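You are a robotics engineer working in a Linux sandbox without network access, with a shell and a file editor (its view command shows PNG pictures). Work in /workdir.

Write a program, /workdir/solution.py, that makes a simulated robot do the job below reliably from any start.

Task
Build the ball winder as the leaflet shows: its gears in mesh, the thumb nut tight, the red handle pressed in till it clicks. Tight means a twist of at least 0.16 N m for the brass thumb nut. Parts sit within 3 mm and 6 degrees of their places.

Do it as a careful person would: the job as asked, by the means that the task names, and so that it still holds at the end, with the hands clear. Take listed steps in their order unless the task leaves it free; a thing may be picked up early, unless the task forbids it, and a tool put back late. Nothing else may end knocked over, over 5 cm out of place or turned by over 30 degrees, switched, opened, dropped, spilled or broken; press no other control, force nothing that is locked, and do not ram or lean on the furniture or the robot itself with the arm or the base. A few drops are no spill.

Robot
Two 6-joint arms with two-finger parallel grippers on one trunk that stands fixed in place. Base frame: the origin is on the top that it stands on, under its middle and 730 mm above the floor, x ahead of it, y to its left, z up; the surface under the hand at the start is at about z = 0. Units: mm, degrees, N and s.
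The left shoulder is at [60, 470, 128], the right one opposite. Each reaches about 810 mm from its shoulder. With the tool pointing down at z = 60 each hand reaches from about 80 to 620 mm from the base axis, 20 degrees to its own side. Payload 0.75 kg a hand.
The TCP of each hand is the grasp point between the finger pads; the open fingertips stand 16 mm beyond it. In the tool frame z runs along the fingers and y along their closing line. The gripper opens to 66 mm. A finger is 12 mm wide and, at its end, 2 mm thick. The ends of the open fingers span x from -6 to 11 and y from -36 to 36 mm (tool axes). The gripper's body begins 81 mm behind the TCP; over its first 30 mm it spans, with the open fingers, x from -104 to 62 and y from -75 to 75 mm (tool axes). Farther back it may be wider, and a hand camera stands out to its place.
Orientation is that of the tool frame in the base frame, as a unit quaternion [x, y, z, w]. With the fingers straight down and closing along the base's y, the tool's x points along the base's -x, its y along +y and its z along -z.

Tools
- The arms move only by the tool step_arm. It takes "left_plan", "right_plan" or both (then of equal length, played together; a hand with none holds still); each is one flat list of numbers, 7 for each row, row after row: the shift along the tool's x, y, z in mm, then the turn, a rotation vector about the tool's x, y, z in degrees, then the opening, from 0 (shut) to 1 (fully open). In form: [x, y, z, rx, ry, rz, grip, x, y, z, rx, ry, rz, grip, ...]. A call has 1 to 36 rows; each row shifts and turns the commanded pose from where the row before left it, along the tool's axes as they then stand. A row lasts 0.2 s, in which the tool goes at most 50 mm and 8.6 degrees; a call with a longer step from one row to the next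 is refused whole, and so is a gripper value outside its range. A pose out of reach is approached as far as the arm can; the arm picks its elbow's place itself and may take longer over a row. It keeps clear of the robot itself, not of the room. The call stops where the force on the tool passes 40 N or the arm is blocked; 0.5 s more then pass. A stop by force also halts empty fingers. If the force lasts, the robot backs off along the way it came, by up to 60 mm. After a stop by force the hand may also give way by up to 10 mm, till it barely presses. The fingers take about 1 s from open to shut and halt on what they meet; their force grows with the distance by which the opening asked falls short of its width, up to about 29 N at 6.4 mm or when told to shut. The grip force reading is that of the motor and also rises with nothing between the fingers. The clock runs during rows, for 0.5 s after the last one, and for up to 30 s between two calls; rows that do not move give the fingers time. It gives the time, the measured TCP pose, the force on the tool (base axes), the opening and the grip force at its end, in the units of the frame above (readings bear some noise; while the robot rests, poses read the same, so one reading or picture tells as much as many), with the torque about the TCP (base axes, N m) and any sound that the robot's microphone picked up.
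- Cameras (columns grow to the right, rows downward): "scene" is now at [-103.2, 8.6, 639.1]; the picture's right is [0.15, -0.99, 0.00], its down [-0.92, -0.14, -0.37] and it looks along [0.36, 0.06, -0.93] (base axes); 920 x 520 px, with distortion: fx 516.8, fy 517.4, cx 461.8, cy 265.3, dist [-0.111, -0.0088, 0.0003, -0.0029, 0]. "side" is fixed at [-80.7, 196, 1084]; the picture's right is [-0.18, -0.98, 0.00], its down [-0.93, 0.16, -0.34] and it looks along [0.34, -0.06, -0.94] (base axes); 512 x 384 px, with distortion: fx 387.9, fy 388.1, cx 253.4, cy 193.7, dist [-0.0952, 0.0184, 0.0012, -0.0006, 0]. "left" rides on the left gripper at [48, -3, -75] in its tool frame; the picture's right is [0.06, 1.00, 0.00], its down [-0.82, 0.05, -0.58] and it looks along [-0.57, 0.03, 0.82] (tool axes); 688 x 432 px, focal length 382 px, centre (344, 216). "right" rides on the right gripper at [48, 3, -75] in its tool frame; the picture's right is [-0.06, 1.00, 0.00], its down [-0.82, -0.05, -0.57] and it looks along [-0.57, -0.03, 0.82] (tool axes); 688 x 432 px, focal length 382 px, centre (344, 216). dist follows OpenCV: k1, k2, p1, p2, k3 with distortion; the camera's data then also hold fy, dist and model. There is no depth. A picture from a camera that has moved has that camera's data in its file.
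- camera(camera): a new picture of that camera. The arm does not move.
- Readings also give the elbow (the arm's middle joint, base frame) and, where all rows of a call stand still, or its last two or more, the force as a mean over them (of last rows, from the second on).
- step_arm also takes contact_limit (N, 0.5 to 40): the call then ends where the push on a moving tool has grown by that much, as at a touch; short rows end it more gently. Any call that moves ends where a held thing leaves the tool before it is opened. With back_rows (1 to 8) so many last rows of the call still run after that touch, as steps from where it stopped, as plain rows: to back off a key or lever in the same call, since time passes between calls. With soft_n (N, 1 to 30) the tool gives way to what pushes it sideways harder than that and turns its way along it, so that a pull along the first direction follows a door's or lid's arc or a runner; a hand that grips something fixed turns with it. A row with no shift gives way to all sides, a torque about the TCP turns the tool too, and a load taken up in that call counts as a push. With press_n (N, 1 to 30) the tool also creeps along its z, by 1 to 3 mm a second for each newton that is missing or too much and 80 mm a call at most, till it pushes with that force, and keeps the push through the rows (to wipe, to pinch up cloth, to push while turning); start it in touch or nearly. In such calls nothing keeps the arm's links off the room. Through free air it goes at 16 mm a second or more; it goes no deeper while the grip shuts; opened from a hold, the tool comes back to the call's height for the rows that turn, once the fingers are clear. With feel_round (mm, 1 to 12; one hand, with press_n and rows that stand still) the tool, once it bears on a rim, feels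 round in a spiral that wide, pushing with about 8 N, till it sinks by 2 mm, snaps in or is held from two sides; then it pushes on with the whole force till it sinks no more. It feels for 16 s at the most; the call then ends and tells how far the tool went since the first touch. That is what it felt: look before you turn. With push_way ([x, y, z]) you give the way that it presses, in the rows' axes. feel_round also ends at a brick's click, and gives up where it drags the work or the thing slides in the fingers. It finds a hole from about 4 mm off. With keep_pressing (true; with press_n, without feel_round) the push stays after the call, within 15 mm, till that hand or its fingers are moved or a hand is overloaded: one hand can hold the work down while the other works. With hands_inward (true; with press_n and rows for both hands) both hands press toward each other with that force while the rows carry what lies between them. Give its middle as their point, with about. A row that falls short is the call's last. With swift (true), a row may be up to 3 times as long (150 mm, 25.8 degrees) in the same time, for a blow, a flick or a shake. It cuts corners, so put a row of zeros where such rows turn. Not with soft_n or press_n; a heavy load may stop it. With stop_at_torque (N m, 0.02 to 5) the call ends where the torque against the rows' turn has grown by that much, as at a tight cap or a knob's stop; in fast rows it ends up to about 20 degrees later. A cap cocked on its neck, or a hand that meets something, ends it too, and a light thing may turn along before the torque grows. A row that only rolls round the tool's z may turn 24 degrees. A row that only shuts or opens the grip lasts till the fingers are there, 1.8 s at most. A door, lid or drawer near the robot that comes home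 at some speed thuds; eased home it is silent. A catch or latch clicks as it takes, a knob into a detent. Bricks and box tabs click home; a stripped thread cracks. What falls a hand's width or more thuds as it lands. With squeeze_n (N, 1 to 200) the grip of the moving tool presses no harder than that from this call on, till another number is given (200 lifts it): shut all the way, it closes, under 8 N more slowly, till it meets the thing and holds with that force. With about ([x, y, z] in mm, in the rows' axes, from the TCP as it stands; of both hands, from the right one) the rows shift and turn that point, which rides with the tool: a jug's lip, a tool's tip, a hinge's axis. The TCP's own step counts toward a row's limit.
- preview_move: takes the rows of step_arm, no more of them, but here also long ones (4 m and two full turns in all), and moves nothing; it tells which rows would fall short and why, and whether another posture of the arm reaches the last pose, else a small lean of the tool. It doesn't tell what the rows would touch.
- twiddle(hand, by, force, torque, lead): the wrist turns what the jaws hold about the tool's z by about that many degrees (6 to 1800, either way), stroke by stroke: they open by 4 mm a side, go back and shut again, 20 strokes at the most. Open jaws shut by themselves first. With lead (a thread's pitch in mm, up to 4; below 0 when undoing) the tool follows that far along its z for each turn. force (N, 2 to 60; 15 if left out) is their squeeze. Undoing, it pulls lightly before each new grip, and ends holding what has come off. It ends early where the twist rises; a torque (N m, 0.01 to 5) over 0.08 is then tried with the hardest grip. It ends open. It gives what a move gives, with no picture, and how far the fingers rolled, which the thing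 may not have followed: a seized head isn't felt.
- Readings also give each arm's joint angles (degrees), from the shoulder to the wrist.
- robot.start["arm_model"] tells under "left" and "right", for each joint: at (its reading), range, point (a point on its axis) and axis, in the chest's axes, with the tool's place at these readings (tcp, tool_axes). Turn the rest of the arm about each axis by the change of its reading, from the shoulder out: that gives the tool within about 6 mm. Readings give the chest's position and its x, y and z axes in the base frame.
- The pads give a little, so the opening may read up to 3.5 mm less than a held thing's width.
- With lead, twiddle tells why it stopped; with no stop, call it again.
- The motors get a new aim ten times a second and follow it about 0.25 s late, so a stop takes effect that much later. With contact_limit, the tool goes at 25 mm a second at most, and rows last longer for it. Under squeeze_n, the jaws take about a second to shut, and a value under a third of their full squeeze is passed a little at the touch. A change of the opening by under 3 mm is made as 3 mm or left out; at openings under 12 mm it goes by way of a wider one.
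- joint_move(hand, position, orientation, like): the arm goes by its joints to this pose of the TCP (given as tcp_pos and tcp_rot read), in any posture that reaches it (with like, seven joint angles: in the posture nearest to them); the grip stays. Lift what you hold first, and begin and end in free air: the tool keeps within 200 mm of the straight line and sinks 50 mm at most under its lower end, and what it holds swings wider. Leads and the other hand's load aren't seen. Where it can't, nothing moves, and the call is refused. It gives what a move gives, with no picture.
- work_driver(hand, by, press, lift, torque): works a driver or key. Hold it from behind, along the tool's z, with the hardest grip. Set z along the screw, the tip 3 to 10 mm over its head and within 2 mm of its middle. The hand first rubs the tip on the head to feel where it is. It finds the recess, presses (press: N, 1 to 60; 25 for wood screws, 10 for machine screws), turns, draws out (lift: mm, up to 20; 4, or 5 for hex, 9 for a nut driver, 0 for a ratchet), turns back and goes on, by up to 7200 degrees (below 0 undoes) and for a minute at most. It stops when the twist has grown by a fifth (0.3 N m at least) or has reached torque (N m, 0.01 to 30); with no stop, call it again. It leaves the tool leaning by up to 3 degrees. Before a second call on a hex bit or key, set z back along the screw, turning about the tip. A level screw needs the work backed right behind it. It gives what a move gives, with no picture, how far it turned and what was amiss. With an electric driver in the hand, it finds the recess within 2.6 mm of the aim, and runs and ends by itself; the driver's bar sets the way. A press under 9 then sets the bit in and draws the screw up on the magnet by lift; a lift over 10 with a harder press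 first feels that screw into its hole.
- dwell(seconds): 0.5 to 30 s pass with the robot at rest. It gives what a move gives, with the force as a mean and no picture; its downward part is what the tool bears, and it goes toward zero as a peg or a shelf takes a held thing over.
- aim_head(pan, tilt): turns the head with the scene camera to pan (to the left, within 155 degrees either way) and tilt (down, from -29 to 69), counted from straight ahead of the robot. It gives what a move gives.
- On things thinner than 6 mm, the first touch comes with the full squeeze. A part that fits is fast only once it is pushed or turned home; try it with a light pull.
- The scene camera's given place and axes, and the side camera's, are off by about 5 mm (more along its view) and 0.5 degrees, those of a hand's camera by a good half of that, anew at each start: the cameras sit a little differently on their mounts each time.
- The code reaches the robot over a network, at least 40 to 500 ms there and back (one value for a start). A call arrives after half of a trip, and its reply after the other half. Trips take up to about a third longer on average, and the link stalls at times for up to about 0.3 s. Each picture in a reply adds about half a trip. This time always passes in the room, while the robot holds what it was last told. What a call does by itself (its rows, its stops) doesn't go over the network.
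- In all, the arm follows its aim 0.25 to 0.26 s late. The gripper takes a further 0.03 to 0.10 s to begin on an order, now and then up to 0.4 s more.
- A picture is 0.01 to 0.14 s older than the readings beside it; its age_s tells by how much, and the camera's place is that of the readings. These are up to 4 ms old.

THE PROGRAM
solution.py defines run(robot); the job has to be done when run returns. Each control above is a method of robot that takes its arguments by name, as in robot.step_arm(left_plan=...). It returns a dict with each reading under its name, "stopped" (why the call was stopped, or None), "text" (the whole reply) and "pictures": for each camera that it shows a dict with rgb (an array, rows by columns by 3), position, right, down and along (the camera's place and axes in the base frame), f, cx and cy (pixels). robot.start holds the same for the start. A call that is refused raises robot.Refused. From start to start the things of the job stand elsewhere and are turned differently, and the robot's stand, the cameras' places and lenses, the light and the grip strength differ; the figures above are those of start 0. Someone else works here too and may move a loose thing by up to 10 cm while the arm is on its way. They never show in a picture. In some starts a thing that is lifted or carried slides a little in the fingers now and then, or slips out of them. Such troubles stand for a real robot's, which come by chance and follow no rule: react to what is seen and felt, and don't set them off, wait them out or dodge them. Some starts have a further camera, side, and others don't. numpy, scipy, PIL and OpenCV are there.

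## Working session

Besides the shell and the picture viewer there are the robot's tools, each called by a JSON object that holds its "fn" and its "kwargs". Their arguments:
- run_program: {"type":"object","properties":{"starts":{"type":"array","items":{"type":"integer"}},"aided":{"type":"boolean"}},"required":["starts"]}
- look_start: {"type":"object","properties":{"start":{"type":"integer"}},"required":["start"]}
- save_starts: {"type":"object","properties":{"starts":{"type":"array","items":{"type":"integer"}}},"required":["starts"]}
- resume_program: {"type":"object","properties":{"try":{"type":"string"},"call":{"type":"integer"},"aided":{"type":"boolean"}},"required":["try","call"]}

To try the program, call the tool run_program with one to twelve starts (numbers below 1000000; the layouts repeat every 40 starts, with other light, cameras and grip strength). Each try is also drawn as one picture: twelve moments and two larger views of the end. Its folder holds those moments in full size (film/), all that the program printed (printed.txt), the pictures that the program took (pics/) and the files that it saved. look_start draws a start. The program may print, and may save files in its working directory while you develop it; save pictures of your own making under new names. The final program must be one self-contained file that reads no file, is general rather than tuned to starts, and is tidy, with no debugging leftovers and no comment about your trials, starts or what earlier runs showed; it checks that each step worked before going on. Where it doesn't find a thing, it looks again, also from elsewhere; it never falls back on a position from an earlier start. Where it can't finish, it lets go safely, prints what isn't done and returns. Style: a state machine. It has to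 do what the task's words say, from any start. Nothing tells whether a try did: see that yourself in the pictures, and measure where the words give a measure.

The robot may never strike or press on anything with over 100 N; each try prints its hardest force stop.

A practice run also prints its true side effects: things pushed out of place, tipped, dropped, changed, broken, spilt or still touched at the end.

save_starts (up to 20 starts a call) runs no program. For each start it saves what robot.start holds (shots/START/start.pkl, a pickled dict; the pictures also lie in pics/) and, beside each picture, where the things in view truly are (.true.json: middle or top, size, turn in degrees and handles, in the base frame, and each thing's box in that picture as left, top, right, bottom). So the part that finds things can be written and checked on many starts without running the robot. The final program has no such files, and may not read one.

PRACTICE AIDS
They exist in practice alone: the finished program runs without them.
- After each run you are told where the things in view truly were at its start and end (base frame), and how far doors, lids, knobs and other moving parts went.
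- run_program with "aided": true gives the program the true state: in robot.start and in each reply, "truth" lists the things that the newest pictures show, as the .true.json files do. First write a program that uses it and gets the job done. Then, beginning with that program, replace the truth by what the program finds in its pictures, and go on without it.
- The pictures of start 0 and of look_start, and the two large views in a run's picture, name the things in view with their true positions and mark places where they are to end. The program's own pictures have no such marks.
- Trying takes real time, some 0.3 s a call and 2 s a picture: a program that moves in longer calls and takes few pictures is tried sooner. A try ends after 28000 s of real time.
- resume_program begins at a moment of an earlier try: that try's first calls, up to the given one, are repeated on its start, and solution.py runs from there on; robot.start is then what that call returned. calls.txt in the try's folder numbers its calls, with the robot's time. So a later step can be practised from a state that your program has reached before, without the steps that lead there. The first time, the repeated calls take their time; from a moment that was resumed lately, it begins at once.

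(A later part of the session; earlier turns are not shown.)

```bash
cd /workdir; cat src/i_job.py
```

```text
# ---------------------------------------------------------------- the job

HEAD_VIEWS = ((0, 67), (14, 62), (-14, 62))
MOST_SETBACKS, MOST_GRASPS = 13, 24
# The turns at which a gear is tried, which together span more than one of its teeth.
MESH_TURNS = {GEAR: (0, 0), SPINDLE: np.arange(-20, 25, 4), WHEEL: (0, 1.5, -1.5, 3, -3, 4.5, -4.5, 6)}
MESHED_BELOW = 6.5
# Where a part's foot may truly be, round the place at which it seems to be.
MISSES = np.mgrid[-6:6.1:0.5, -6:6.1:0.5, :1].reshape(3, -1).T


class Job:
    """The state machine: each state is a method that does one step and returns the next state."""

    def __init__(self, robot):
        self.bench = Bench(robot)
        self.todo = list(PARTS)
        self.setbacks = self.grasps = self.lag = 0
        self.calibrated, self.failed, self.touches = [], [], []
        self.grasp = self.seat = self.nut_height = self.stroke = None

    @property
    def part(self):
        return self.todo[0]

    @property
    def hand(self):
        return self.grasp.hand

    @property
    def height(self):
        """How far the held part's foot is above its seat."""
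        return (self.hand.pose @ self.hand.held)[2, 3] - self.seat[2, 3]

    @property
    def clicked(self):
        return "snap" in self.bench.heard or "click" in self.bench.heard

    def run(self, state=None):
        state = state or self.find_winder
        while state:
            try:
                state = state()
            except Setback as setback:
                print(f"Setback: {setback}.")
                self.setbacks += 1
                state = self.recover if self.setbacks <= MOST_SETBACKS and self.bench.placed else self.give_up

    # -- finding out where things are

    def find_winder(self):
        bench = self.bench
        for hand in bench.hands:
            x, _, z = hand.read[:3, 3]
            hand.glide(shifted(hand.read, (min(240 - x, 0), 0, max(250 - z, 0))), bench.parking(hand))
        for pan, tilt in HEAD_VIEWS:
            bench.call("aim_head", pan=pan, tilt=tilt)
            kit = find_kit(Shot(bench.picture("scene")))
            if kit is not None:
                bench.kit, bench.placed = kit, True
                return self.survey
        raise Setback("the winder's base does not show")

    def survey(self):
        """Looks from the head for all the parts that are still to be fitted."""
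        bench = self.bench
        for hand in bench.hands:
            bench.park(hand)
        for part in self.todo:
            bench.poses.pop(part, None)
        for pan, tilt in HEAD_VIEWS:
            shot = bench.overview(pan, tilt)
            grey = None if shot is None else mat_grey(shot, FIXTURES + bench.standing())
            if grey is not None:
                for part in self.todo:
                    if part not in bench.poses:
                        self.locate(part, shot, grey)
            if self.part in bench.poses:
                return self.search if self.setbacks else self.choose
        return self.search

    def locate(self, part, shot, grey, last=None, least=0.4):
        """Notes where a part is if the picture shows it this well, and tells whether it does."""
        bench = self.bench
        mounts = [bench.board @ GUIDE_STAND] * (part is GUIDE) + mounts_of(bench, part) * (part is self.part and self.grasps > 0)
        seen = find_part(part, shot, grey, FIXTURES + bench.standing(but=part), last, mounts)
        if seen.quality > least:
            bench.poses[part] = seen.pose
        return seen.quality > least

    def search(self):
        """Looks for the next part with the hands' cameras: where it seemed to be, and in doubt all over the board."""
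        bench, part = self.bench, self.part
        last = bench.poses.get(part)
        views = [] if last is None else list(views_of(bench, carry(last, part.middle)))[self.setbacks % 2:][:2]
        for y in (230, 80, -80, -230) if last is None or self.setbacks % 4 == 0 else ():
            views += [next(views_of(bench, np.array([x, y, 0.0])), None) for x in (-30, 70, 170)]
        for hand, view in filter(None, views):
            bench.park(bench.other(hand))
            self.calibrate(hand)
            hand.opening = FULL_OPENING
            bench.travel(hand, view)
            shot = hand.look()
            if self.locate(part, shot, hand.grey, last, 0.67 if part is GUIDE else 0.47):
                return self.choose
        if last is None:
            raise Setback(f"the {part.name} is nowhere to be seen")
        return self.choose

    def choose(self):
        """Picks the hand and the grasp for the next part."""
        self.grasps += 1
        if self.grasps > MOST_GRASPS:
            return self.give_up
        bench, part = self.bench, self.part
        self.grasp = plan_grasp(bench, part, self.failed)
        bench.park(bench.other(self.hand))
        self.calibrate(self.hand)
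        return self.approach

    def calibrate(self, hand):
        """Teaches a hand, from three views of the base, where it and its camera truly are."""
        if hand in self.calibrated:
            return
        level, mounts = 165 if SPINDLE in self.todo else 190, []
        hand.opening = FULL_OPENING
        for x, y, yaw in ((0, 75, -80), (0, 30, -10), (20, 10, -140)):
            self.bench.travel(hand, hand_pose((x, hand.sense * y, level), hand.sense * yaw))
            if not mounts or mounts[-1].quality < 0.5:
                mounts.append(hand.find_mount())
                hand.mount = max(mounts, key=lambda sighting: sighting.quality).pose
            hand.look()
        self.calibrated.append(hand)

    def inspect(self, hand, part):
        """Looks at a fitted part from near by, to know how its teeth, its hole or its loop stand."""
        bench, level = self.bench, 175 if hand.load else 150
        if part is GEAR:
            views = [hand_pose((0, WHEEL_Y + 10, 125), 90), hand_pose((0, WHEEL_Y + 35, 125), 90, 15)]
        elif part is WHEEL:
            views = [hand_pose((0, WHEEL_Y, level) - 32 * heading(yaw), yaw) for yaw in (-90 * hand.sense, 0, -150 * hand.sense)]
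        else:
            views = [hand_pose((0, GUIDE_Y, 125) + 18 * heading(yaw), yaw, -15) for yaw in (0, 90)]
        if part is not GUIDE and not hand.load:
            hand.opening = FULL_OPENING
        for view in views:
            if hand.joints_for(view) is None:
                continue
            bench.travel(hand, view)
            shot, solids, mounts = hand.look(), bench.standing(but=part) + bench.loads() + POSTS, mounts_of(bench, part)
            if part is GUIDE:
                seen = match_loop(mounts[0], shot, solids + FIXTURES)
            else:
                seen = match_near(part, mounts[:3], shot, solids, 2, (0.7, 0.7, 0.5, 0.5, 0.5, 8))
            if part is WHEEL and seen.quality > 0.35:
                seen = find_crank_hole(seen.pose, shot, solids)
            if seen.quality > 0.25:
                bench.poses[part] = seen.pose
                return True
        return False

    # -- taking a part

    def approach(self):
        """Comes down over the part in two steps, looking at it at each."""
        bench, hand, part = self.bench, self.hand, self.part
        for distance in (55, 22):
            hand.opening, before = self.grasp.opening, self.grasp
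            if distance > 22:
                bench.travel(hand, backed(before.pose, distance))
            else:
                hand.glide(backed(before.pose, 55), backed(before.pose, distance), step=14)
                hand.settle(backed(before.pose, distance), across=2, along=4, tries=2)
            shot, pose = hand.look(), bench.poses[part]
            seen = match_lying(part, pose, shot, FIXTURES + bench.standing(but=part))
            bench.poses[part] = seen.pose
            faint = part is GUIDE and (pose[2, 2] < 0.7 or is_mounted(bench, part, pose))
            found = seen.quality > (0.25 if faint else 0.55)
            found = found or self.locate(part, shot, hand.grey, pose, max(seen.quality, 0.4))
            if not found and seen.quality < 0.4:
                raise Setback(f"the {part.name} is not where it was")
            self.grasp = plan_grasp(bench, part, self.failed, before)
            change = twist_of(inverse(before.pose) @ self.grasp.pose)
            if self.hand is not hand or np.linalg.norm(change[:3]) > distance / 2 or np.linalg.norm(change[3:]) > distance:
                hand.back_off(max(55 - distance, 10))
                return self.choose
        return self.take

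    def take(self):
        bench, hand, part = self.bench, self.hand, self.part
        hand.opening = self.grasp.opening
        self.failed.append(self.grasp)
        hand.glide(backed(self.grasp.pose, 22))
        if hand.glide(self.grasp.pose, step=8):
            raise Setback(f"the fingers met something at the {part.name}")
        hand.settle(self.grasp.pose, across=1.2, along=1.6)
        pose = bench.poses[part]
        self.close(self.grasp, pose)
        del bench.poses[part]
        if is_mounted(bench, part, pose):
            self.failed.pop()
            spin = bearing(pose[:3, 0])
            self.seat = frame(seat_of(bench, part), (spin - wrap(spin, 180) * (part is GUIDE)) * UP)
            return self.fitting
        hand.glide(shifted(hand.pose, 30 * UP), step=12)
        self.check_load(hand)
        self.failed.pop()
        return self.route

    def close(self, grasp, pose):
        hand = grasp.hand
        hand.open(0)
        if not 0.92 * grasp.hold.width - 4 < hand.width < grasp.hold.width + 3:
            raise Setback(f"the fingers missed the {self.part.name}")
        hand.load, hand.held = self.part, inverse(hand.pose) @ pose
        hand.held[1, 3] -= carry(hand.held, grasp.hold.z * UP)[1]

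    def pivoted(self, held, angle):
        """A part's pose in the fingers after it has turned about the line on which they pinch it."""
        pinch = carry(held, self.grasp.hold.z * UP)
        return frame(pinch, (0, angle, 0)) @ shifted(held, -pinch)

    def check_load(self, hand):
        """Measures how the part lies in the fingers, in which it may have slid or turned."""
        part = hand.load
        if not hand.holds:
            raise Setback(f"the {part.name} slipped out")
        shot = hand.look()
        pivots = [self.pivoted(hand.held, angle) for angle in (0, -50, -25, -12, 12, 25, 50)]
        turned = [hand.pose @ held @ frame(turn=spin * UP) for held in pivots for spin in part.spins][1:]
        seen = match_again(part, hand.pose @ hand.held, turned, shot, FIXTURES + self.bench.standing(), 6,
                           (2, 0.7, 2, 1.5, 4, 4), hand.pose[:3, :3])
        held = inverse(hand.pose) @ seen.pose
        # The guide's plain shaft shows less well in the fingers than it did before they closed.
        telling = part is not GUIDE or self.setbacks or np.linalg.norm((held - hand.held)[:3, 3]) > 3.5
        if seen.quality > 0.3 and telling:
            hand.held = held
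        elif part is not GUIDE and self.grasp.hold is TOP_HOLDS[part]:
            raise Setback(f"the {part.name} does not show in the fingers")
        return shot

    def route(self):
        """Decides whether the held part goes to its seat, to the other hand or back on the mat."""
        bench, hand, part = self.bench, self.hand, self.part
        if self.grasp.hold is not TOP_HOLDS[part]:
            passes = takeovers(part, hand.held)[0][0] < 30 and seat_costs(bench, part)[bench.other(hand)] < RELAY
            return self.hand_over if passes else self.set_down
        self.seat, cost = plan_seat(bench, hand, part, hand.held)
        self.touches = []
        return self.aiming if cost < RELAY else self.set_down

    def hand_over(self):
        """Passes a part that is held by its side to the other hand, which takes it from the top."""
        bench, giver, part = self.bench, self.hand, self.part
        meeting = plan_meeting(bench, giver)
        if meeting is None:
            return self.set_down
        offer, grasp = meeting
        taker, seen_as = grasp.hand, inverse(offer @ giver.held) @ grasp.pose
        self.calibrate(taker)
        bench.park(taker)
        bench.travel(giver, offer)
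        self.check_load(giver)
        pose, taker.opening, least = giver.pose @ giver.held, grasp.opening, 0.15 if part is GUIDE else 0.35
        bench.travel(taker, backed(pose @ seen_as, 70))
        for distance in (45, 22):
            taker.glide(backed(pose @ seen_as, distance))
            taker.settle(backed(pose @ seen_as, distance), across=2, along=4, tries=2)
            seen = match_again(part, pose, [], taker.look(), bench.beside(taker), 12, (4, 4, 4, 3, 3, 3))
            pose = seen.pose if seen.quality > least else pose
        if seen.quality <= least or not giver.holds:
            raise Setback(f"the {taker.side} hand does not see the {part.name}")
        taker.glide(pose @ seen_as, step=8)
        taker.settle(pose @ seen_as, across=1.0, along=2)
        self.close(grasp, pose)
        self.grasp, giver.load = grasp, None
        giver.open(giver.width + CLEAR_OPENING + 6)
        giver.back_off(60)
        giver.glide(shifted(giver.pose, (0, 70 * giver.sense, 0)))
        bench.park(giver)
        self.check_load(taker)
        return self.route

    def set_down(self):
        bench, hand = self.bench, self.hand
        tool = plan_rest(bench, hand)
        bench.travel(hand, shifted(tool, 25 * UP))
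        hand.glide(shifted(tool, -UP), step=8)
        hand.settle(shifted(tool, -UP), across=3, along=2, tries=2)
        self.let_go()
        return self.survey

    def let_go(self):
        hand, part = self.hand, self.part
        self.bench.poses[part], hand.load = hand.pose @ hand.held, None
        hand.release(CLEAR_OPENING)
        hand.back_off(45)

    # -- fitting a part

    @property
    def aiming(self):
        return self.sight if self.part in PEGS else self.align

    @property
    def fitting(self):
        return {NUT: self.screw, HANDLE: self.press, GUIDE: self.press}.get(self.part, self.lower)

    def tool_at(self, height, turn=0.0):
        return self.seat @ frame(height * UP, turn * UP) @ inverse(self.hand.held)

    def move_to(self, height, turn=0.0, step=4.0):
        """Sends the part to a height over its seat. The arm is soft: the more it lags, the harder it presses."""
        self.hand.glide(self.tool_at(height, turn), step=step)
        self.lag += self.height - height

    def sink(self, height, turn=0.0):
        """Lowers the part in small steps to a height, unless it is held up before."""
        while self.height > height and self.lag < 4.5:
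            self.move_to(self.height - 3, turn, 1.5)

    def hover(self, height, turn=0.0):
        """Takes the push off the part and brings it to a height."""
        self.move_to(height + max(self.lag, 0), turn, 7)
        self.lag = 0

    def align(self):
        """Brings a gear or the nut over its post."""
        bench, hand, rise = self.bench, self.hand, SEATS[self.part].rise
        if self.part is WHEEL:
            self.seat = meshed(self.seat, bench.poses[GEAR])
        bench.travel(hand, self.tool_at(rise + 22))
        self.check_load(hand)
        hand.glide(self.tool_at(rise + 12), step=8)
        self.check_load(hand)
        return self.enter

    def sight(self):
        """Holds a peg beside its hole, where one picture shows them both."""
        bench, hand = self.bench, self.hand
        for height in (12, 9):
            views = [self.tool_at(SEATS[self.part].rise + height) @ frame((0, side, 0)) for side in (16, -16)]
            view = max(views, key=lambda view: gaps(bench.standing(), carry(view @ hand.held, [25 * UP]))[0])
            bench.travel(hand, shifted(view, 6 * UP))
            hand.glide(view, step=8)
            shot = self.check_load(hand)
            if self.part is GUIDE or self.follow_hole(shot):
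                return self.enter
        self.inspect(hand, WHEEL)
        raise Setback("the handle's hole is not where it was")

    def follow_hole(self, shot):
        """Keeps the handle's seat on its hole, which turns with the wheel; tells whether that shows near by."""
        bench = self.bench
        pose, solids = bench.poses[WHEEL], bench.standing(but=WHEEL) + bench.loads()
        guesses = [pose @ frame(turn=angle * UP) for angle in (0, -4, 4)]
        seen = find_crank_hole(match_near(WHEEL, guesses, shot, solids, 2, (1, 1, 0.5, 0.5, 0.5, 4)).pose, shot, solids)
        if seen.quality > 0:
            bench.poses[WHEEL] = seen.pose
            self.seat[:3, 3] = seat_of(bench, HANDLE)
        return seen.quality > 0 and angle_between(seen.pose[:3, 0], pose[:3, 0]) < 18

    def enter(self):
        """Starts the part on its post or in its hole by a light touch, at the likeliest place that is left."""
        hand, part, held, rise = self.hand, self.part, self.hand.held, SEATS[self.part].rise
        odds = np.exp(-np.linalg.norm(MISSES @ held[:2, :3].T / (1.6, 1.1), axis=1))
        for touch in self.touches:
            odds *= 1 - 0.8 * np.exp(-(np.linalg.norm(MISSES + touch, axis=1) / 1.7) ** 4)
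        hand.held = held @ frame(MISSES[np.argmax(odds)])
        self.bench.heard, self.lag = "", 0
        self.hover(rise + 7)
        self.sink(rise - 4.5)
        if self.height > rise - 3 and hand.holds:
            self.touches.append((inverse(self.seat) @ hand.pose @ held)[:3, 3] * (1, 1, 0))
            self.hover(rise + 10)
            hand.held = held
            if len(self.touches) < 6 + 2 * self.setbacks:
                return self.aiming
        elif part not in PEGS:
            self.check_load(hand)
        if not hand.holds or self.height > rise - 2 or not is_mounted(self.bench, part, hand.pose @ hand.held):
            raise Setback(f"the {part.name} does not go in")
        return self.fitting

    def lower(self):
        """Lets a gear down its post; where its teeth land on its neighbour's, it is lifted and turned a little."""
        self.lag = 0
        for turn in MESH_TURNS[self.part]:
            self.hover(min(self.height, WHEEL_FACE + 2), turn)
            self.sink(3, turn)
            for wiggle in (2.5, -2.5):
                if self.height > MESHED_BELOW:
                    self.move_to(self.height, turn + wiggle)
                    self.sink(3, turn + wiggle)
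            if self.height < MESHED_BELOW:
                break
            self.hover(WHEEL_FACE + 3, turn)
        else:
            raise Setback(f"the {self.part.name} does not mesh")
        if self.height > 0:
            self.move_to(-1, turn)
        self.check_load(self.hand)
        if self.height > 4:
            raise Setback(f"the {self.part.name} does not go down its post")
        return self.release

    def screw(self):
        """Runs the nut down, stroke by stroke, until it bears."""
        hand, self.nut_height = self.hand, self.height
        if tilt_of(hand.pose) > 4 or np.linalg.norm(hand.held[:2, 3]) > 2.5:
            self.regrip(hand.rolled)
        self.stroke = roll_range(self.bench, hand)
        for count in range(20):
            angle = self.stroke[1] - hand.rolled
            stopped = hand.roll(angle, 8 if self.nut_height < 3.5 else 20, stop_at_torque=0.12)
            bears = stopped or hand.value("torque")[2] > 0.17
            self.regrip(self.stroke[0], None if bears or count % 2 == 0 else angle)
            if bears and self.nut_height < 3.5:
                return self.tighten
        raise Setback("the thumb nut does not run down")

    def regrip(self, rolled, turned=None):
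        """Lets the nut go, rolls the hand back and takes it again: as much lower as it was turned, or where it shows."""
        bench, hand = self.bench, self.hand
        hand.load = None
        hand.open(self.grasp.hold.width + 12)
        hand.roll(rolled - hand.rolled, 22)
        if turned is None:
            pose, *others = (shifted(self.seat, (self.nut_height + more) * UP) for more in (0, 3, -3))
            seen = match_again(NUT, pose, others, hand.look(), FIXTURES + bench.standing(), 4, (0.5, 0.5, 3, 1, 1, 1))
            if seen.quality < 0.25:
                raise Setback("the thumb nut does not show on its post")
            self.nut_height = seen.pose[2, 3] - self.seat[2, 3]
        else:
            self.nut_height = max(self.nut_height - NUT_PITCH * turned / 360, 0)
        pose = frame(self.seat[:3, 3] + self.nut_height * UP)
        tool = grasp_pose(pose, self.grasp.hold, bearing(-hand.pose[:3, 0]), 0)
        hand.settle(shifted(tool, -0.5 * UP), across=1.3, along=2, tries=4)
        self.close(self.grasp, pose)

    def tighten(self):
        """Twists the nut in small steps until the wrist feels enough, its own friction allowed for."""
        hand, best = self.hand, 0.0
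        for _ in range(4):
            for _ in range(12):
                hand.roll(5, 2.6)
                best = max(best, hand.value("torque")[2])
                if best > TIGHT_TWIST + 0.17:
                    return self.release
            self.regrip(self.stroke[0])
        if best < TIGHT_TWIST + 0.09:
            raise Setback("the thumb nut does not come tight")
        return self.release

    def press(self):
        """Pushes the guide home, or the handle until it clicks."""
        hand, part = self.hand, self.part
        hand.glide(self.tool_at(0), step=4)
        for force in (10, 16, 22, 28, 30):
            if self.clicked or (part is GUIDE and force > 10 and self.height < 1):
                break
            hand.push(force, 8, push_way=(-hand.pose[2, :3]).tolist())
        hand.push(1, 6)
        if self.height > SEATS[part].rise - 6 and not (part is HANDLE and self.clicked):
            raise Setback(f"the {part.name} does not go home")
        if part is HANDLE and not self.clicked and self.setbacks < 5:
            self.let_go()
            raise Setback("the handle did not click")
        return self.release

    def release(self):
        self.let_go()
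        return self.verify

    def verify(self):
        """Looks whether the part stayed in its seat, and notes what the next part needs."""
        bench, hand, part = self.bench, self.hand, self.part
        shot, solids, pose = hand.look(), FIXTURES + POSTS + bench.standing(but=part), bench.poses[part]
        home, *others = (shifted(pose, (self.seat[2, 3] + height - pose[2, 3]) * UP) @ frame(turn=spin * UP)
                         for height in (0, 6, 12) for spin in part.spins)
        seen = match_again(part.body, home, others, shot, solids, 4, (1, 1, 4, 2, 2, 4))
        proud = part is not NUT and seen.pose[2, 3] > self.seat[2, 3] + 6
        if seen.quality < 0.25 or proud or not is_mounted(bench, part, seen.pose):
            raise Setback(f"the {part.name} is not in its seat")
        if part is GUIDE and self.inspect(hand, GUIDE):
            if abs(wrap(bearing(bench.poses[GUIDE][:3, 0]), 180)) > 3.5:
                return self.choose
        bench.poses[part] = frame(self.seat[:3, 3], bearing(seen.pose[:3, 0]) * UP)
        del self.todo[0]
        self.setbacks, self.grasps, self.failed = 0, 0, []
        if part in (SPINDLE, NUT):
            self.inspect(hand, GEAR if part is SPINDLE else WHEEL)
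        return self.survey if self.todo else self.finish

    # -- setbacks and ends

    def recover(self):
        """Frees the hands; a part that is still held is tried again, or set down to be taken anew."""
        bench = self.bench
        for hand in bench.hands:
            if not hand.holds:
                hand.load = None
                if not bench.parked(hand):
                    hand.open(max(hand.opening, hand.width + NARROW_OPENING))
                    hand.back_off(45)
        if not any(hand.load for hand in bench.hands):
            return self.survey if self.todo else self.finish
        hand, part = self.hand, self.part
        pose = hand.pose @ hand.held
        if part is NUT and is_mounted(bench, part, pose):
            self.let_go()
            return self.survey
        above = pose[:3, 3] - seat_of(bench, part)
        if np.hypot(above[0], above[1]) < 15:
            hand.glide(shifted(hand.pose, max(SEATS[part].rise + 18 - above[2], 0) * UP), step=8)
        bench.park(bench.other(hand))
        bench.overview(*HEAD_VIEWS[0])
        if self.setbacks % 3 == 0 and not (part in PEGS and self.grasp.hold is TOP_HOLDS[part]):
            return self.set_down
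        self.check_load(hand)
        return self.route

    def give_up(self):
        """Puts down what is held, takes the hands away and tells what is left undone."""
        for hand in self.bench.hands:
            with suppress(Setback):
                if hand.holds:
                    self.let_go() if is_mounted(self.bench, self.part, hand.pose @ hand.held) else self.set_down()
            with suppress(Setback):
                hand.open(max(hand.opening, hand.width + NARROW_OPENING))
                self.bench.park(hand)
        print("Not done:", ", ".join(part.name for part in self.todo) or "taking the hands away")

    def finish(self):
        for hand in self.bench.hands:
            self.bench.park(hand)
        print("The ball winder is built.")


def meshed(wheel, gear):
    """The wheel's pose turned by less than half a tooth so that its teeth fall between the gear's."""
    towards = bearing(gear[:3, 3] - wheel[:3, 3])
    tooth = (bearing(gear[:3, 0]) - towards - 180) * GEAR.teeth / 360
    spin = towards + (0.5 - tooth) * 360 / WHEEL.teeth
    return wheel @ frame(turn=wrap(spin - bearing(wheel[:3, 0]), 360 / WHEEL.teeth) * UP)


def run(robot):
    Job(robot).run()
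```

```bash
cd /workdir; cat src/0_head.py src/f_hand.py src/g_bench.py
```

```text
"""Builds the ball winder: gear, spindle, crank wheel, thumb nut, handle and yarn guide.

Lengths are in mm and angles in degrees. Poses are 4 x 4 matrices in the kit's frame, whose
origin lies on the table under the middle of the winder's base, with y along the base.
"""
from collections import namedtuple
from contextlib import suppress
from itertools import product

import cv2
import numpy as np
from scipy.linalg import block_diag
from scipy.spatial.transform import Rotation

UP = np.array([0.0, 0.0, 1.0])
FULL_OPENING = 66.0
TIGHT_TWIST = 0.16
# ---------------------------------------------------------------- the hands

class Setback(Exception):
    """A step did not work; the message says how."""


class Drift:
    """Learns, as a Gaussian process over the joint angles, how the tool lies off its reading."""

    STEADY = np.diag(np.square([0.7] * 6 + [3, 3, 3, 3, 3, 3.5] + [8, 8, 2, 0.3, 0.3, 0.8]))
    SMOOTH = np.diag(np.square([0.1, 0.2, 0.25, 0.3, 0.3, 0.4]))
    LOCAL = np.diag(np.square([0.4, 0.4, 0.5, 0.2, 0.2, 0.2]))
    SINGLE = np.diag(np.square([0.2, 0.2, 0.3, 0.08, 0.08, 0.08]))

    def __init__(self, chain):
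        self.chain, self.sites, self.evidence, self.pull = chain, [], [], []
        self.mix, self.weights = np.zeros((0, 0)), np.zeros(0)

    def site(self, joints):
        pose, jacobian = self.chain.forward(joints)
        back, outer = pose[:3, :3].T, np.zeros((6, 6))
        outer[:3, :3] = outer[3:, 3:] = back
        outer[:3, 3:] = np.radians(back @ np.cross(np.eye(3), pose[:3, 3]).T)
        return joints, np.hstack([jacobian, np.eye(6), outer])

    def kernel(self, left, right):
        (qa, a), (qb, b) = (map(np.array, zip(*sites)) for sites in (left, right))
        apart = np.sum(((qa[:, None] - qb) * (1, 1, 1, 1, 1, 0.5)) ** 2, 2)[:, None, :, None]
        steady = np.einsum("iak,jbk->iajb", a @ self.STEADY, b)
        smooth = np.einsum("iak,jbk->iajb", a[..., :6] @ self.SMOOTH, b[..., :6])
        total = steady + smooth * np.exp(-apart / 2400) + self.LOCAL[:, None] * np.exp(-apart / 200)
        return total.reshape(6 * len(left), -1)

    def expect(self, joints):
        """The tool's twist off its reading at these joint angles, and its covariance."""
        here = [self.site(joints)]
        covariance = self.kernel(here, here) + self.SINGLE
        if not self.sites:
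            return np.zeros(6), covariance
        link = self.kernel(here, self.sites)
        return link @ self.weights, covariance - link @ self.mix @ link.T

    def learn(self, joints, fit):
        """Takes in a fit that was made round the expected twist."""
        twist, covariance = self.expect(joints)
        self.pull.append(fit.evidence @ (twist + fit.x) + np.linalg.solve(covariance, fit.x))
        self.evidence.append(fit.evidence)
        self.sites.append(self.site(joints))
        self.forget(keep=50)

    def forget(self, keep=0):
        """Keeps the first three fits and so many of the latest."""
        for notes in (self.pull, self.evidence, self.sites):
            del notes[3:max(len(notes) - keep, 0)]
        if self.sites:
            evidence = block_diag(*self.evidence)
            kernel = self.kernel(self.sites, self.sites) + np.kron(np.eye(len(self.sites)), self.SINGLE)
            gain = np.linalg.inv(np.eye(len(kernel)) + evidence @ kernel)
            self.mix, self.weights = gain @ evidence, gain @ np.concatenate(self.pull)


class Hand:
    """One arm with its gripper and camera. Its poses are true poses in the kit's frame."""

    def __init__(self, bench, side):
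        self.bench, self.side, self.sense = bench, side, 1 if side == "left" else -1
        self.chain = Chain(bench.reading["arm_model"][side], bench.reading)
        self.drift, self.clockwise = Drift(self.chain), np.sign(self.chain.forward(self.joints)[1][5, 5])
        self.mount = inverse(self.read) @ Shot(bench.picture(side)).pose
        self.aim, self.slack = self.joints, np.zeros(6)
        self.opening, self.grey = FULL_OPENING, np.full(3, 4.6)
        self.load = self.held = None

    def value(self, name):
        return self.bench.reading[f"{self.side}_{name}"]

    @property
    def read(self):
        pose = frame(self.value("tcp_pos"))
        pose[:3, :3] = Rotation.from_quat(self.value("tcp_rot")).as_matrix()
        return pose

    @property
    def joints(self):
        angles = np.array(self.value("joint angles"))[self.chain.used]
        exact = self.chain.solve(self.read, angles)
        return angles if exact is None else exact

    @property
    def pose(self):
        return nudged(inverse(self.bench.kit) @ self.read, self.drift.expect(self.joints)[0])

    @property
    def width(self):
        return self.value("grip_width")

    @property
    def rolled(self):
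        """The wrist's last angle, clockwise as the tool looks."""
        return self.joints[5] * self.clockwise

    @property
    def shoulder(self):
        return carry(inverse(self.bench.kit), self.chain.points[0])

    @property
    def holds(self):
        return self.load is not None and self.width > 5

    def joints_for(self, target):
        """The joint readings at which the tool truly is at a pose, or None."""
        joints = self.chain.posture(self.bench.kit @ target)
        if joints is None:
            return None
        twist = self.drift.expect(joints)[0]
        return self.chain.solve(self.bench.kit @ target @ inverse(frame(twist[:3], twist[3:])), joints)

    # -- moving

    def play(self, rows, **options):
        """Runs rows of six numbers at the present opening; tells why they stopped, if they did."""
        for first in range(0, len(rows), 36):
            plan = [float(v) for row in rows[first:first + 36] for v in (*row, self.opening / FULL_OPENING)]
            stopped = self.bench.call("step_arm", **{f"{self.side}_plan": plan}, **options)["stopped"]
            if stopped:
                self.aim, self.slack = self.joints, np.zeros(6)
                return stopped
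        return None

    def roll(self, angle, step, **options):
        """Turns the tool about its own axis, clockwise as it looks."""
        count = int(abs(angle) / step) + 1
        self.aim = self.aim + np.eye(6)[5] * angle * self.clockwise
        return self.play([np.eye(6)[5] * angle / count] * count + [np.zeros(6)] * 2, **options)

    def push(self, force, rows=3, **options):
        """Presses along the tool, which leaves every joint's slack taken up that way."""
        self.play([np.zeros(6)] * rows, press_n=force, **options)
        self.aim = self.joints
        way = np.linalg.solve(self.chain.forward(self.aim)[1], np.eye(6)[2])
        self.slack = self.play_at(self.read) * np.clip(20 * way, -1, 1)

    def catch_up(self):
        """In free air: takes the aim back to the arm, if that could not follow it."""
        if np.linalg.norm((self.chain.forward(self.aim - self.slack)[0] - self.read)[:3, 3]) > 15:
            self.aim = self.joints + self.slack

    def play_at(self, pose):
        """How far each joint trails its aim through friction, which grows with the reach."""
        reach = np.linalg.norm((carry(pose, (0, 0, -100)) - self.chain.points[0])[:2])
        return np.array([0.08, 0.2 + 0.0019 * reach, 0.38, 0.08, 0.15, 0.08])

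    def rows_to(self, targets, step):
        """Rows along straight lines through the targets that also take up the joints' slack."""
        rows, joints, forward = [], self.joints, lambda angles: self.chain.forward(angles)[0]
        for target in targets:
            start, end = joints, self.joints_for(target)
            if end is None:
                raise Setback(f"the {self.side} arm cannot reach there")
            first, last = forward(start), forward(end)
            length = np.linalg.norm(last[:3, 3] - first[:3, 3])
            turn = max(np.abs(end - start).max(), np.linalg.norm(turn_of(inverse(first) @ last)))
            count = int(max(length / step, turn / 4.5)) + 1
            for share in np.arange(1, count + 1) / count:
                share -= 0.4 * np.sin(2 * np.pi * share) / (2 * np.pi)
                pose = forward(start + share * (end - start))
                pose[:3, 3] = first[:3, 3] + share * (last[:3, 3] - first[:3, 3])
                reached = self.chain.solve(pose, joints)
                if reached is None:
                    raise Setback(f"the {self.side} arm finds no way there")
                slack = np.clip(self.slack + 10 * (reached - joints), -self.play_at(pose), self.play_at(pose))
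                aim = self.aim + reached - joints + slack - self.slack
                rows += split_row(inverse(forward(self.aim)) @ forward(aim))
                self.aim, self.slack, joints = aim, slack, reached
        return rows

    def glide(self, *targets, step=28.0, **options):
        aim, slack = self.aim, self.slack
        try:
            rows = self.rows_to(targets, step)
        except Setback:
            self.aim, self.slack = aim, slack
            raise
        return self.play(rows + [np.zeros(6)], **options)

    def settle(self, target, across, along, tries=5):
        """Corrects the tool until it is this near its target, across and along its axis; held up, it goes no deeper."""
        before = np.inf
        for _ in range(tries):
            x, y, z, *turn = twist_of(inverse(target) @ self.pose)
            if z < 0 and abs(z - before) < 0.3:
                target, z = backed(target, -z), 0.0
            if np.hypot(x, y) < across and abs(z) < along and np.linalg.norm(turn) < 1.0:
                return
            if self.glide(target, step=10):
                return
            before = z

    def back_off(self, distance):
        """Draws the tool back along its axis, as far as the arm can."""
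        try:
            self.glide(backed(self.pose, distance), step=14)
        except Setback:
            self.play([np.eye(6)[2] * -distance / 4] * 4)
            self.aim, self.slack = self.joints, np.zeros(6)

    def open(self, width):
        self.opening = float(np.clip(width, 0, FULL_OPENING))
        self.play([np.zeros(6)] * 2)

    def release(self, room):
        """Eases the grip, so that the part is not flicked, then opens this much wider than it."""
        width = self.width
        shares = np.clip(width + np.array([-2, -2, 1, 1, 4, 4, room, room]), 0, FULL_OPENING) / FULL_OPENING
        self.opening = float(shares[-1] * FULL_OPENING)
        self.bench.call("step_arm", **{f"{self.side}_plan": [v for share in shares for v in [0.0] * 6 + [float(share)]]})

    # -- seeing

    def find_mount(self):
        """Fits the camera's seat on the gripper to the edges of the open fingers."""
        shot, edges, fits = Shot(self.bench.picture(self.side)), finger_outline(self.width), []
        for depth in (-7, -3.5, 0, 3.5, 7):
            guess = nudged(self.mount, (0, 0, depth, 0, 0, 0))
            fit = fit_outlines([(shot, lambda x: inverse(nudged(guess, x)), lambda pose: edges)],
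                               np.diag([2, 2, 3, 0.3, 0.3, 0.3]) ** 2, (12, 8, 5, 3, 2), 20)
            fits.append(Sighting(nudged(guess, fit.x), fit.support))
        return max(fits, key=lambda sighting: sighting.quality)

    def look(self):
        """A picture with its true pose, found from the kit's edges where these show."""
        shot, joints = Shot(self.bench.picture(self.side)), self.joints
        shot.blocked = finger_cover(shot, self.mount, self.width)
        tool, covariance = self.pose, self.drift.expect(joints)[1]
        doubt = np.sqrt(np.diag(covariance))
        search = int(min(6 * np.hypot(doubt[:2].max(), 3 * doubt[3:5].max()), 70))
        solids = self.bench.loads() + self.bench.standing() + self.bench.beside(self)
        fit = fit_kit(shot, lambda x: nudged(tool, x) @ self.mount, covariance, self.bench.board, solids,
                      *(((20, 12, 8, 5, 3, 2), search) if search > 12 else ((6, 4, 3, 2), 0)))
        shot.anchored = fit.support > 0.6 and fit.count > 25
        if shot.anchored:
            self.drift.learn(joints, fit)
        shot.pose = self.pose @ self.mount
        grey = mat_grey(shot, FIXTURES + solids)
        self.grey = self.grey if grey is None else grey
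        return shot


def split_row(step):
    """A step as one row, or as several where it is too long for one."""
    twist = twist_of(step)
    count = int(max(np.linalg.norm(twist[:3]) / 48, np.linalg.norm(twist[3:]) / 8.3)) + 1
    turn = frame(turn=-twist[3:] / count)[:3, :3]
    return [np.r_[np.linalg.matrix_power(turn, k) @ twist[:3], twist[3:]] / count for k in range(count)]
# ---------------------------------------------------------------- the bench

class Bench:
    """The robot's link, and what is known about the things round it."""

    def __init__(self, robot):
        self.robot, self.reading = robot, robot.start
        self.kit, self.board, self.placed = np.eye(4), np.eye(4), False
        self.poses, self.heard = {}, ""
        self.left, self.right = self.hands = [Hand(self, "left"), Hand(self, "right")]

    def call(self, name, **arguments):
        try:
            self.reading = getattr(self.robot, name)(**arguments)
        except self.robot.Refused as refusal:
            raise Setback(f"{name} was refused: {refusal}") from refusal
        self.heard += str(self.reading.get("heard", ""))
        return self.reading

    def picture(self, camera):
        return self.robot.camera(camera=camera)["pictures"][camera]

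    def other(self, hand):
        return self.right if hand is self.left else self.left

    def standing(self, but=None):
        """The solids of the parts that lie or sit somewhere."""
        return [solid for part, pose in self.poses.items() if part is not but for solid in placed(pose, part.solids)]

    def loads(self):
        return [solid for hand in self.hands if hand.load for solid in placed(hand.pose @ hand.held, hand.load.solids)]

    def beside(self, hand):
        """The solids of the other hand."""
        other = self.other(hand)
        return placed(other.pose, hand_solids(other.width))

    def obstacles(self, but=None):
        """All that a hand must keep clear of, the ground aside."""
        body = [drum(58, 0, 60), drum(38, 0, 700, -5, 0)]
        for hand in self.hands:
            x, y = hand.chain.points[0, :2]
            body += [drum(105, 0, 22, x, y), drum(72, 0, 190, x, y)]
        return [BASE, HOLDER] + POSTS + placed(inverse(self.kit), body) + self.standing(but)

    def travel(self, hand, target, step=28.0):
        """Takes a hand up, across and down to a pose, no higher than the way needs."""
        start, end = hand.pose, hand.joints_for(target)
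        if end is None:
            raise Setback(f"the {hand.side} arm cannot reach there")
        points = np.vstack(hand_points(hand.width))
        if hand.load:
            points = np.vstack([points, carry(hand.held, hand.load.hull)])
        way, first = [], hand.joints
        for share in np.linspace(0, 1, 25):
            pose = inverse(self.kit) @ hand.chain.forward(first + share * (end - first))[0]
            pose[:3, 3] = start[:3, 3] + share * (target[:3, 3] - start[:3, 3])
            way.append(pose)
        solids, level, room = self.obstacles() + self.beside(hand) + [BOARD, TABLE], None, -np.inf
        for height in np.arange(min(start[2, 3], target[2, 3]), 330, 12.0):
            if room > 16 or hand.joints_for(raised(target, height)) is None:
                break
            gap = gaps(solids, np.vstack([carry(raised(pose, height), points) for pose in way])).min()
            if gap > room + 1:
                level, room = height, gap
        up, over = raised(start, level), raised(target, level)
        climbs = level > start[2, 3] + 3 and hand.joints_for(up) is not None
        hand.catch_up()
        stopped = hand.glide(*[up] * int(climbs), over, step=step) or hand.glide(over, target, step=step)
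        if stopped:
            raise Setback(f"the {hand.side} arm was stopped: {stopped}")

    def parking(self, hand):
        shoulder = hand.chain.points[0]
        return inverse(self.kit) @ hand_pose(shoulder * (1, 0.96, 0) + (160, 0, 240), 0)

    def parked(self, hand):
        return np.linalg.norm(hand.pose[:3, 3] - self.parking(hand)[:3, 3]) < 40

    def park(self, hand):
        """Takes a hand out of the way, to its own side."""
        if not self.parked(hand):
            self.travel(hand, self.parking(hand))

    def overview(self, pan, tilt):
        """A picture from the head with its true pose, or None. The kit's frame follows the base if that has slid."""
        if np.abs(np.subtract(self.reading["head pan, tilt"], (pan, tilt))).max() > 2:
            self.call("aim_head", pan=pan, tilt=tilt)
        shot = Shot(self.picture("scene"))
        solids = self.standing() + self.loads() + self.beside(self.left) + self.beside(self.right)
        shot.pose = inverse(self.kit) @ shot.pose
        slid, camera, support = fit_slide(shot, self.board, solids)
        if support < 0.5:
            return None
        self.kit, self.board, shot.pose = self.kit @ slid, inverse(slid) @ self.board, inverse(slid) @ camera
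        if np.linalg.norm(twist_of(slid)) > 3:
            for hand in self.hands:
                hand.drift.forget()
        return shot
```

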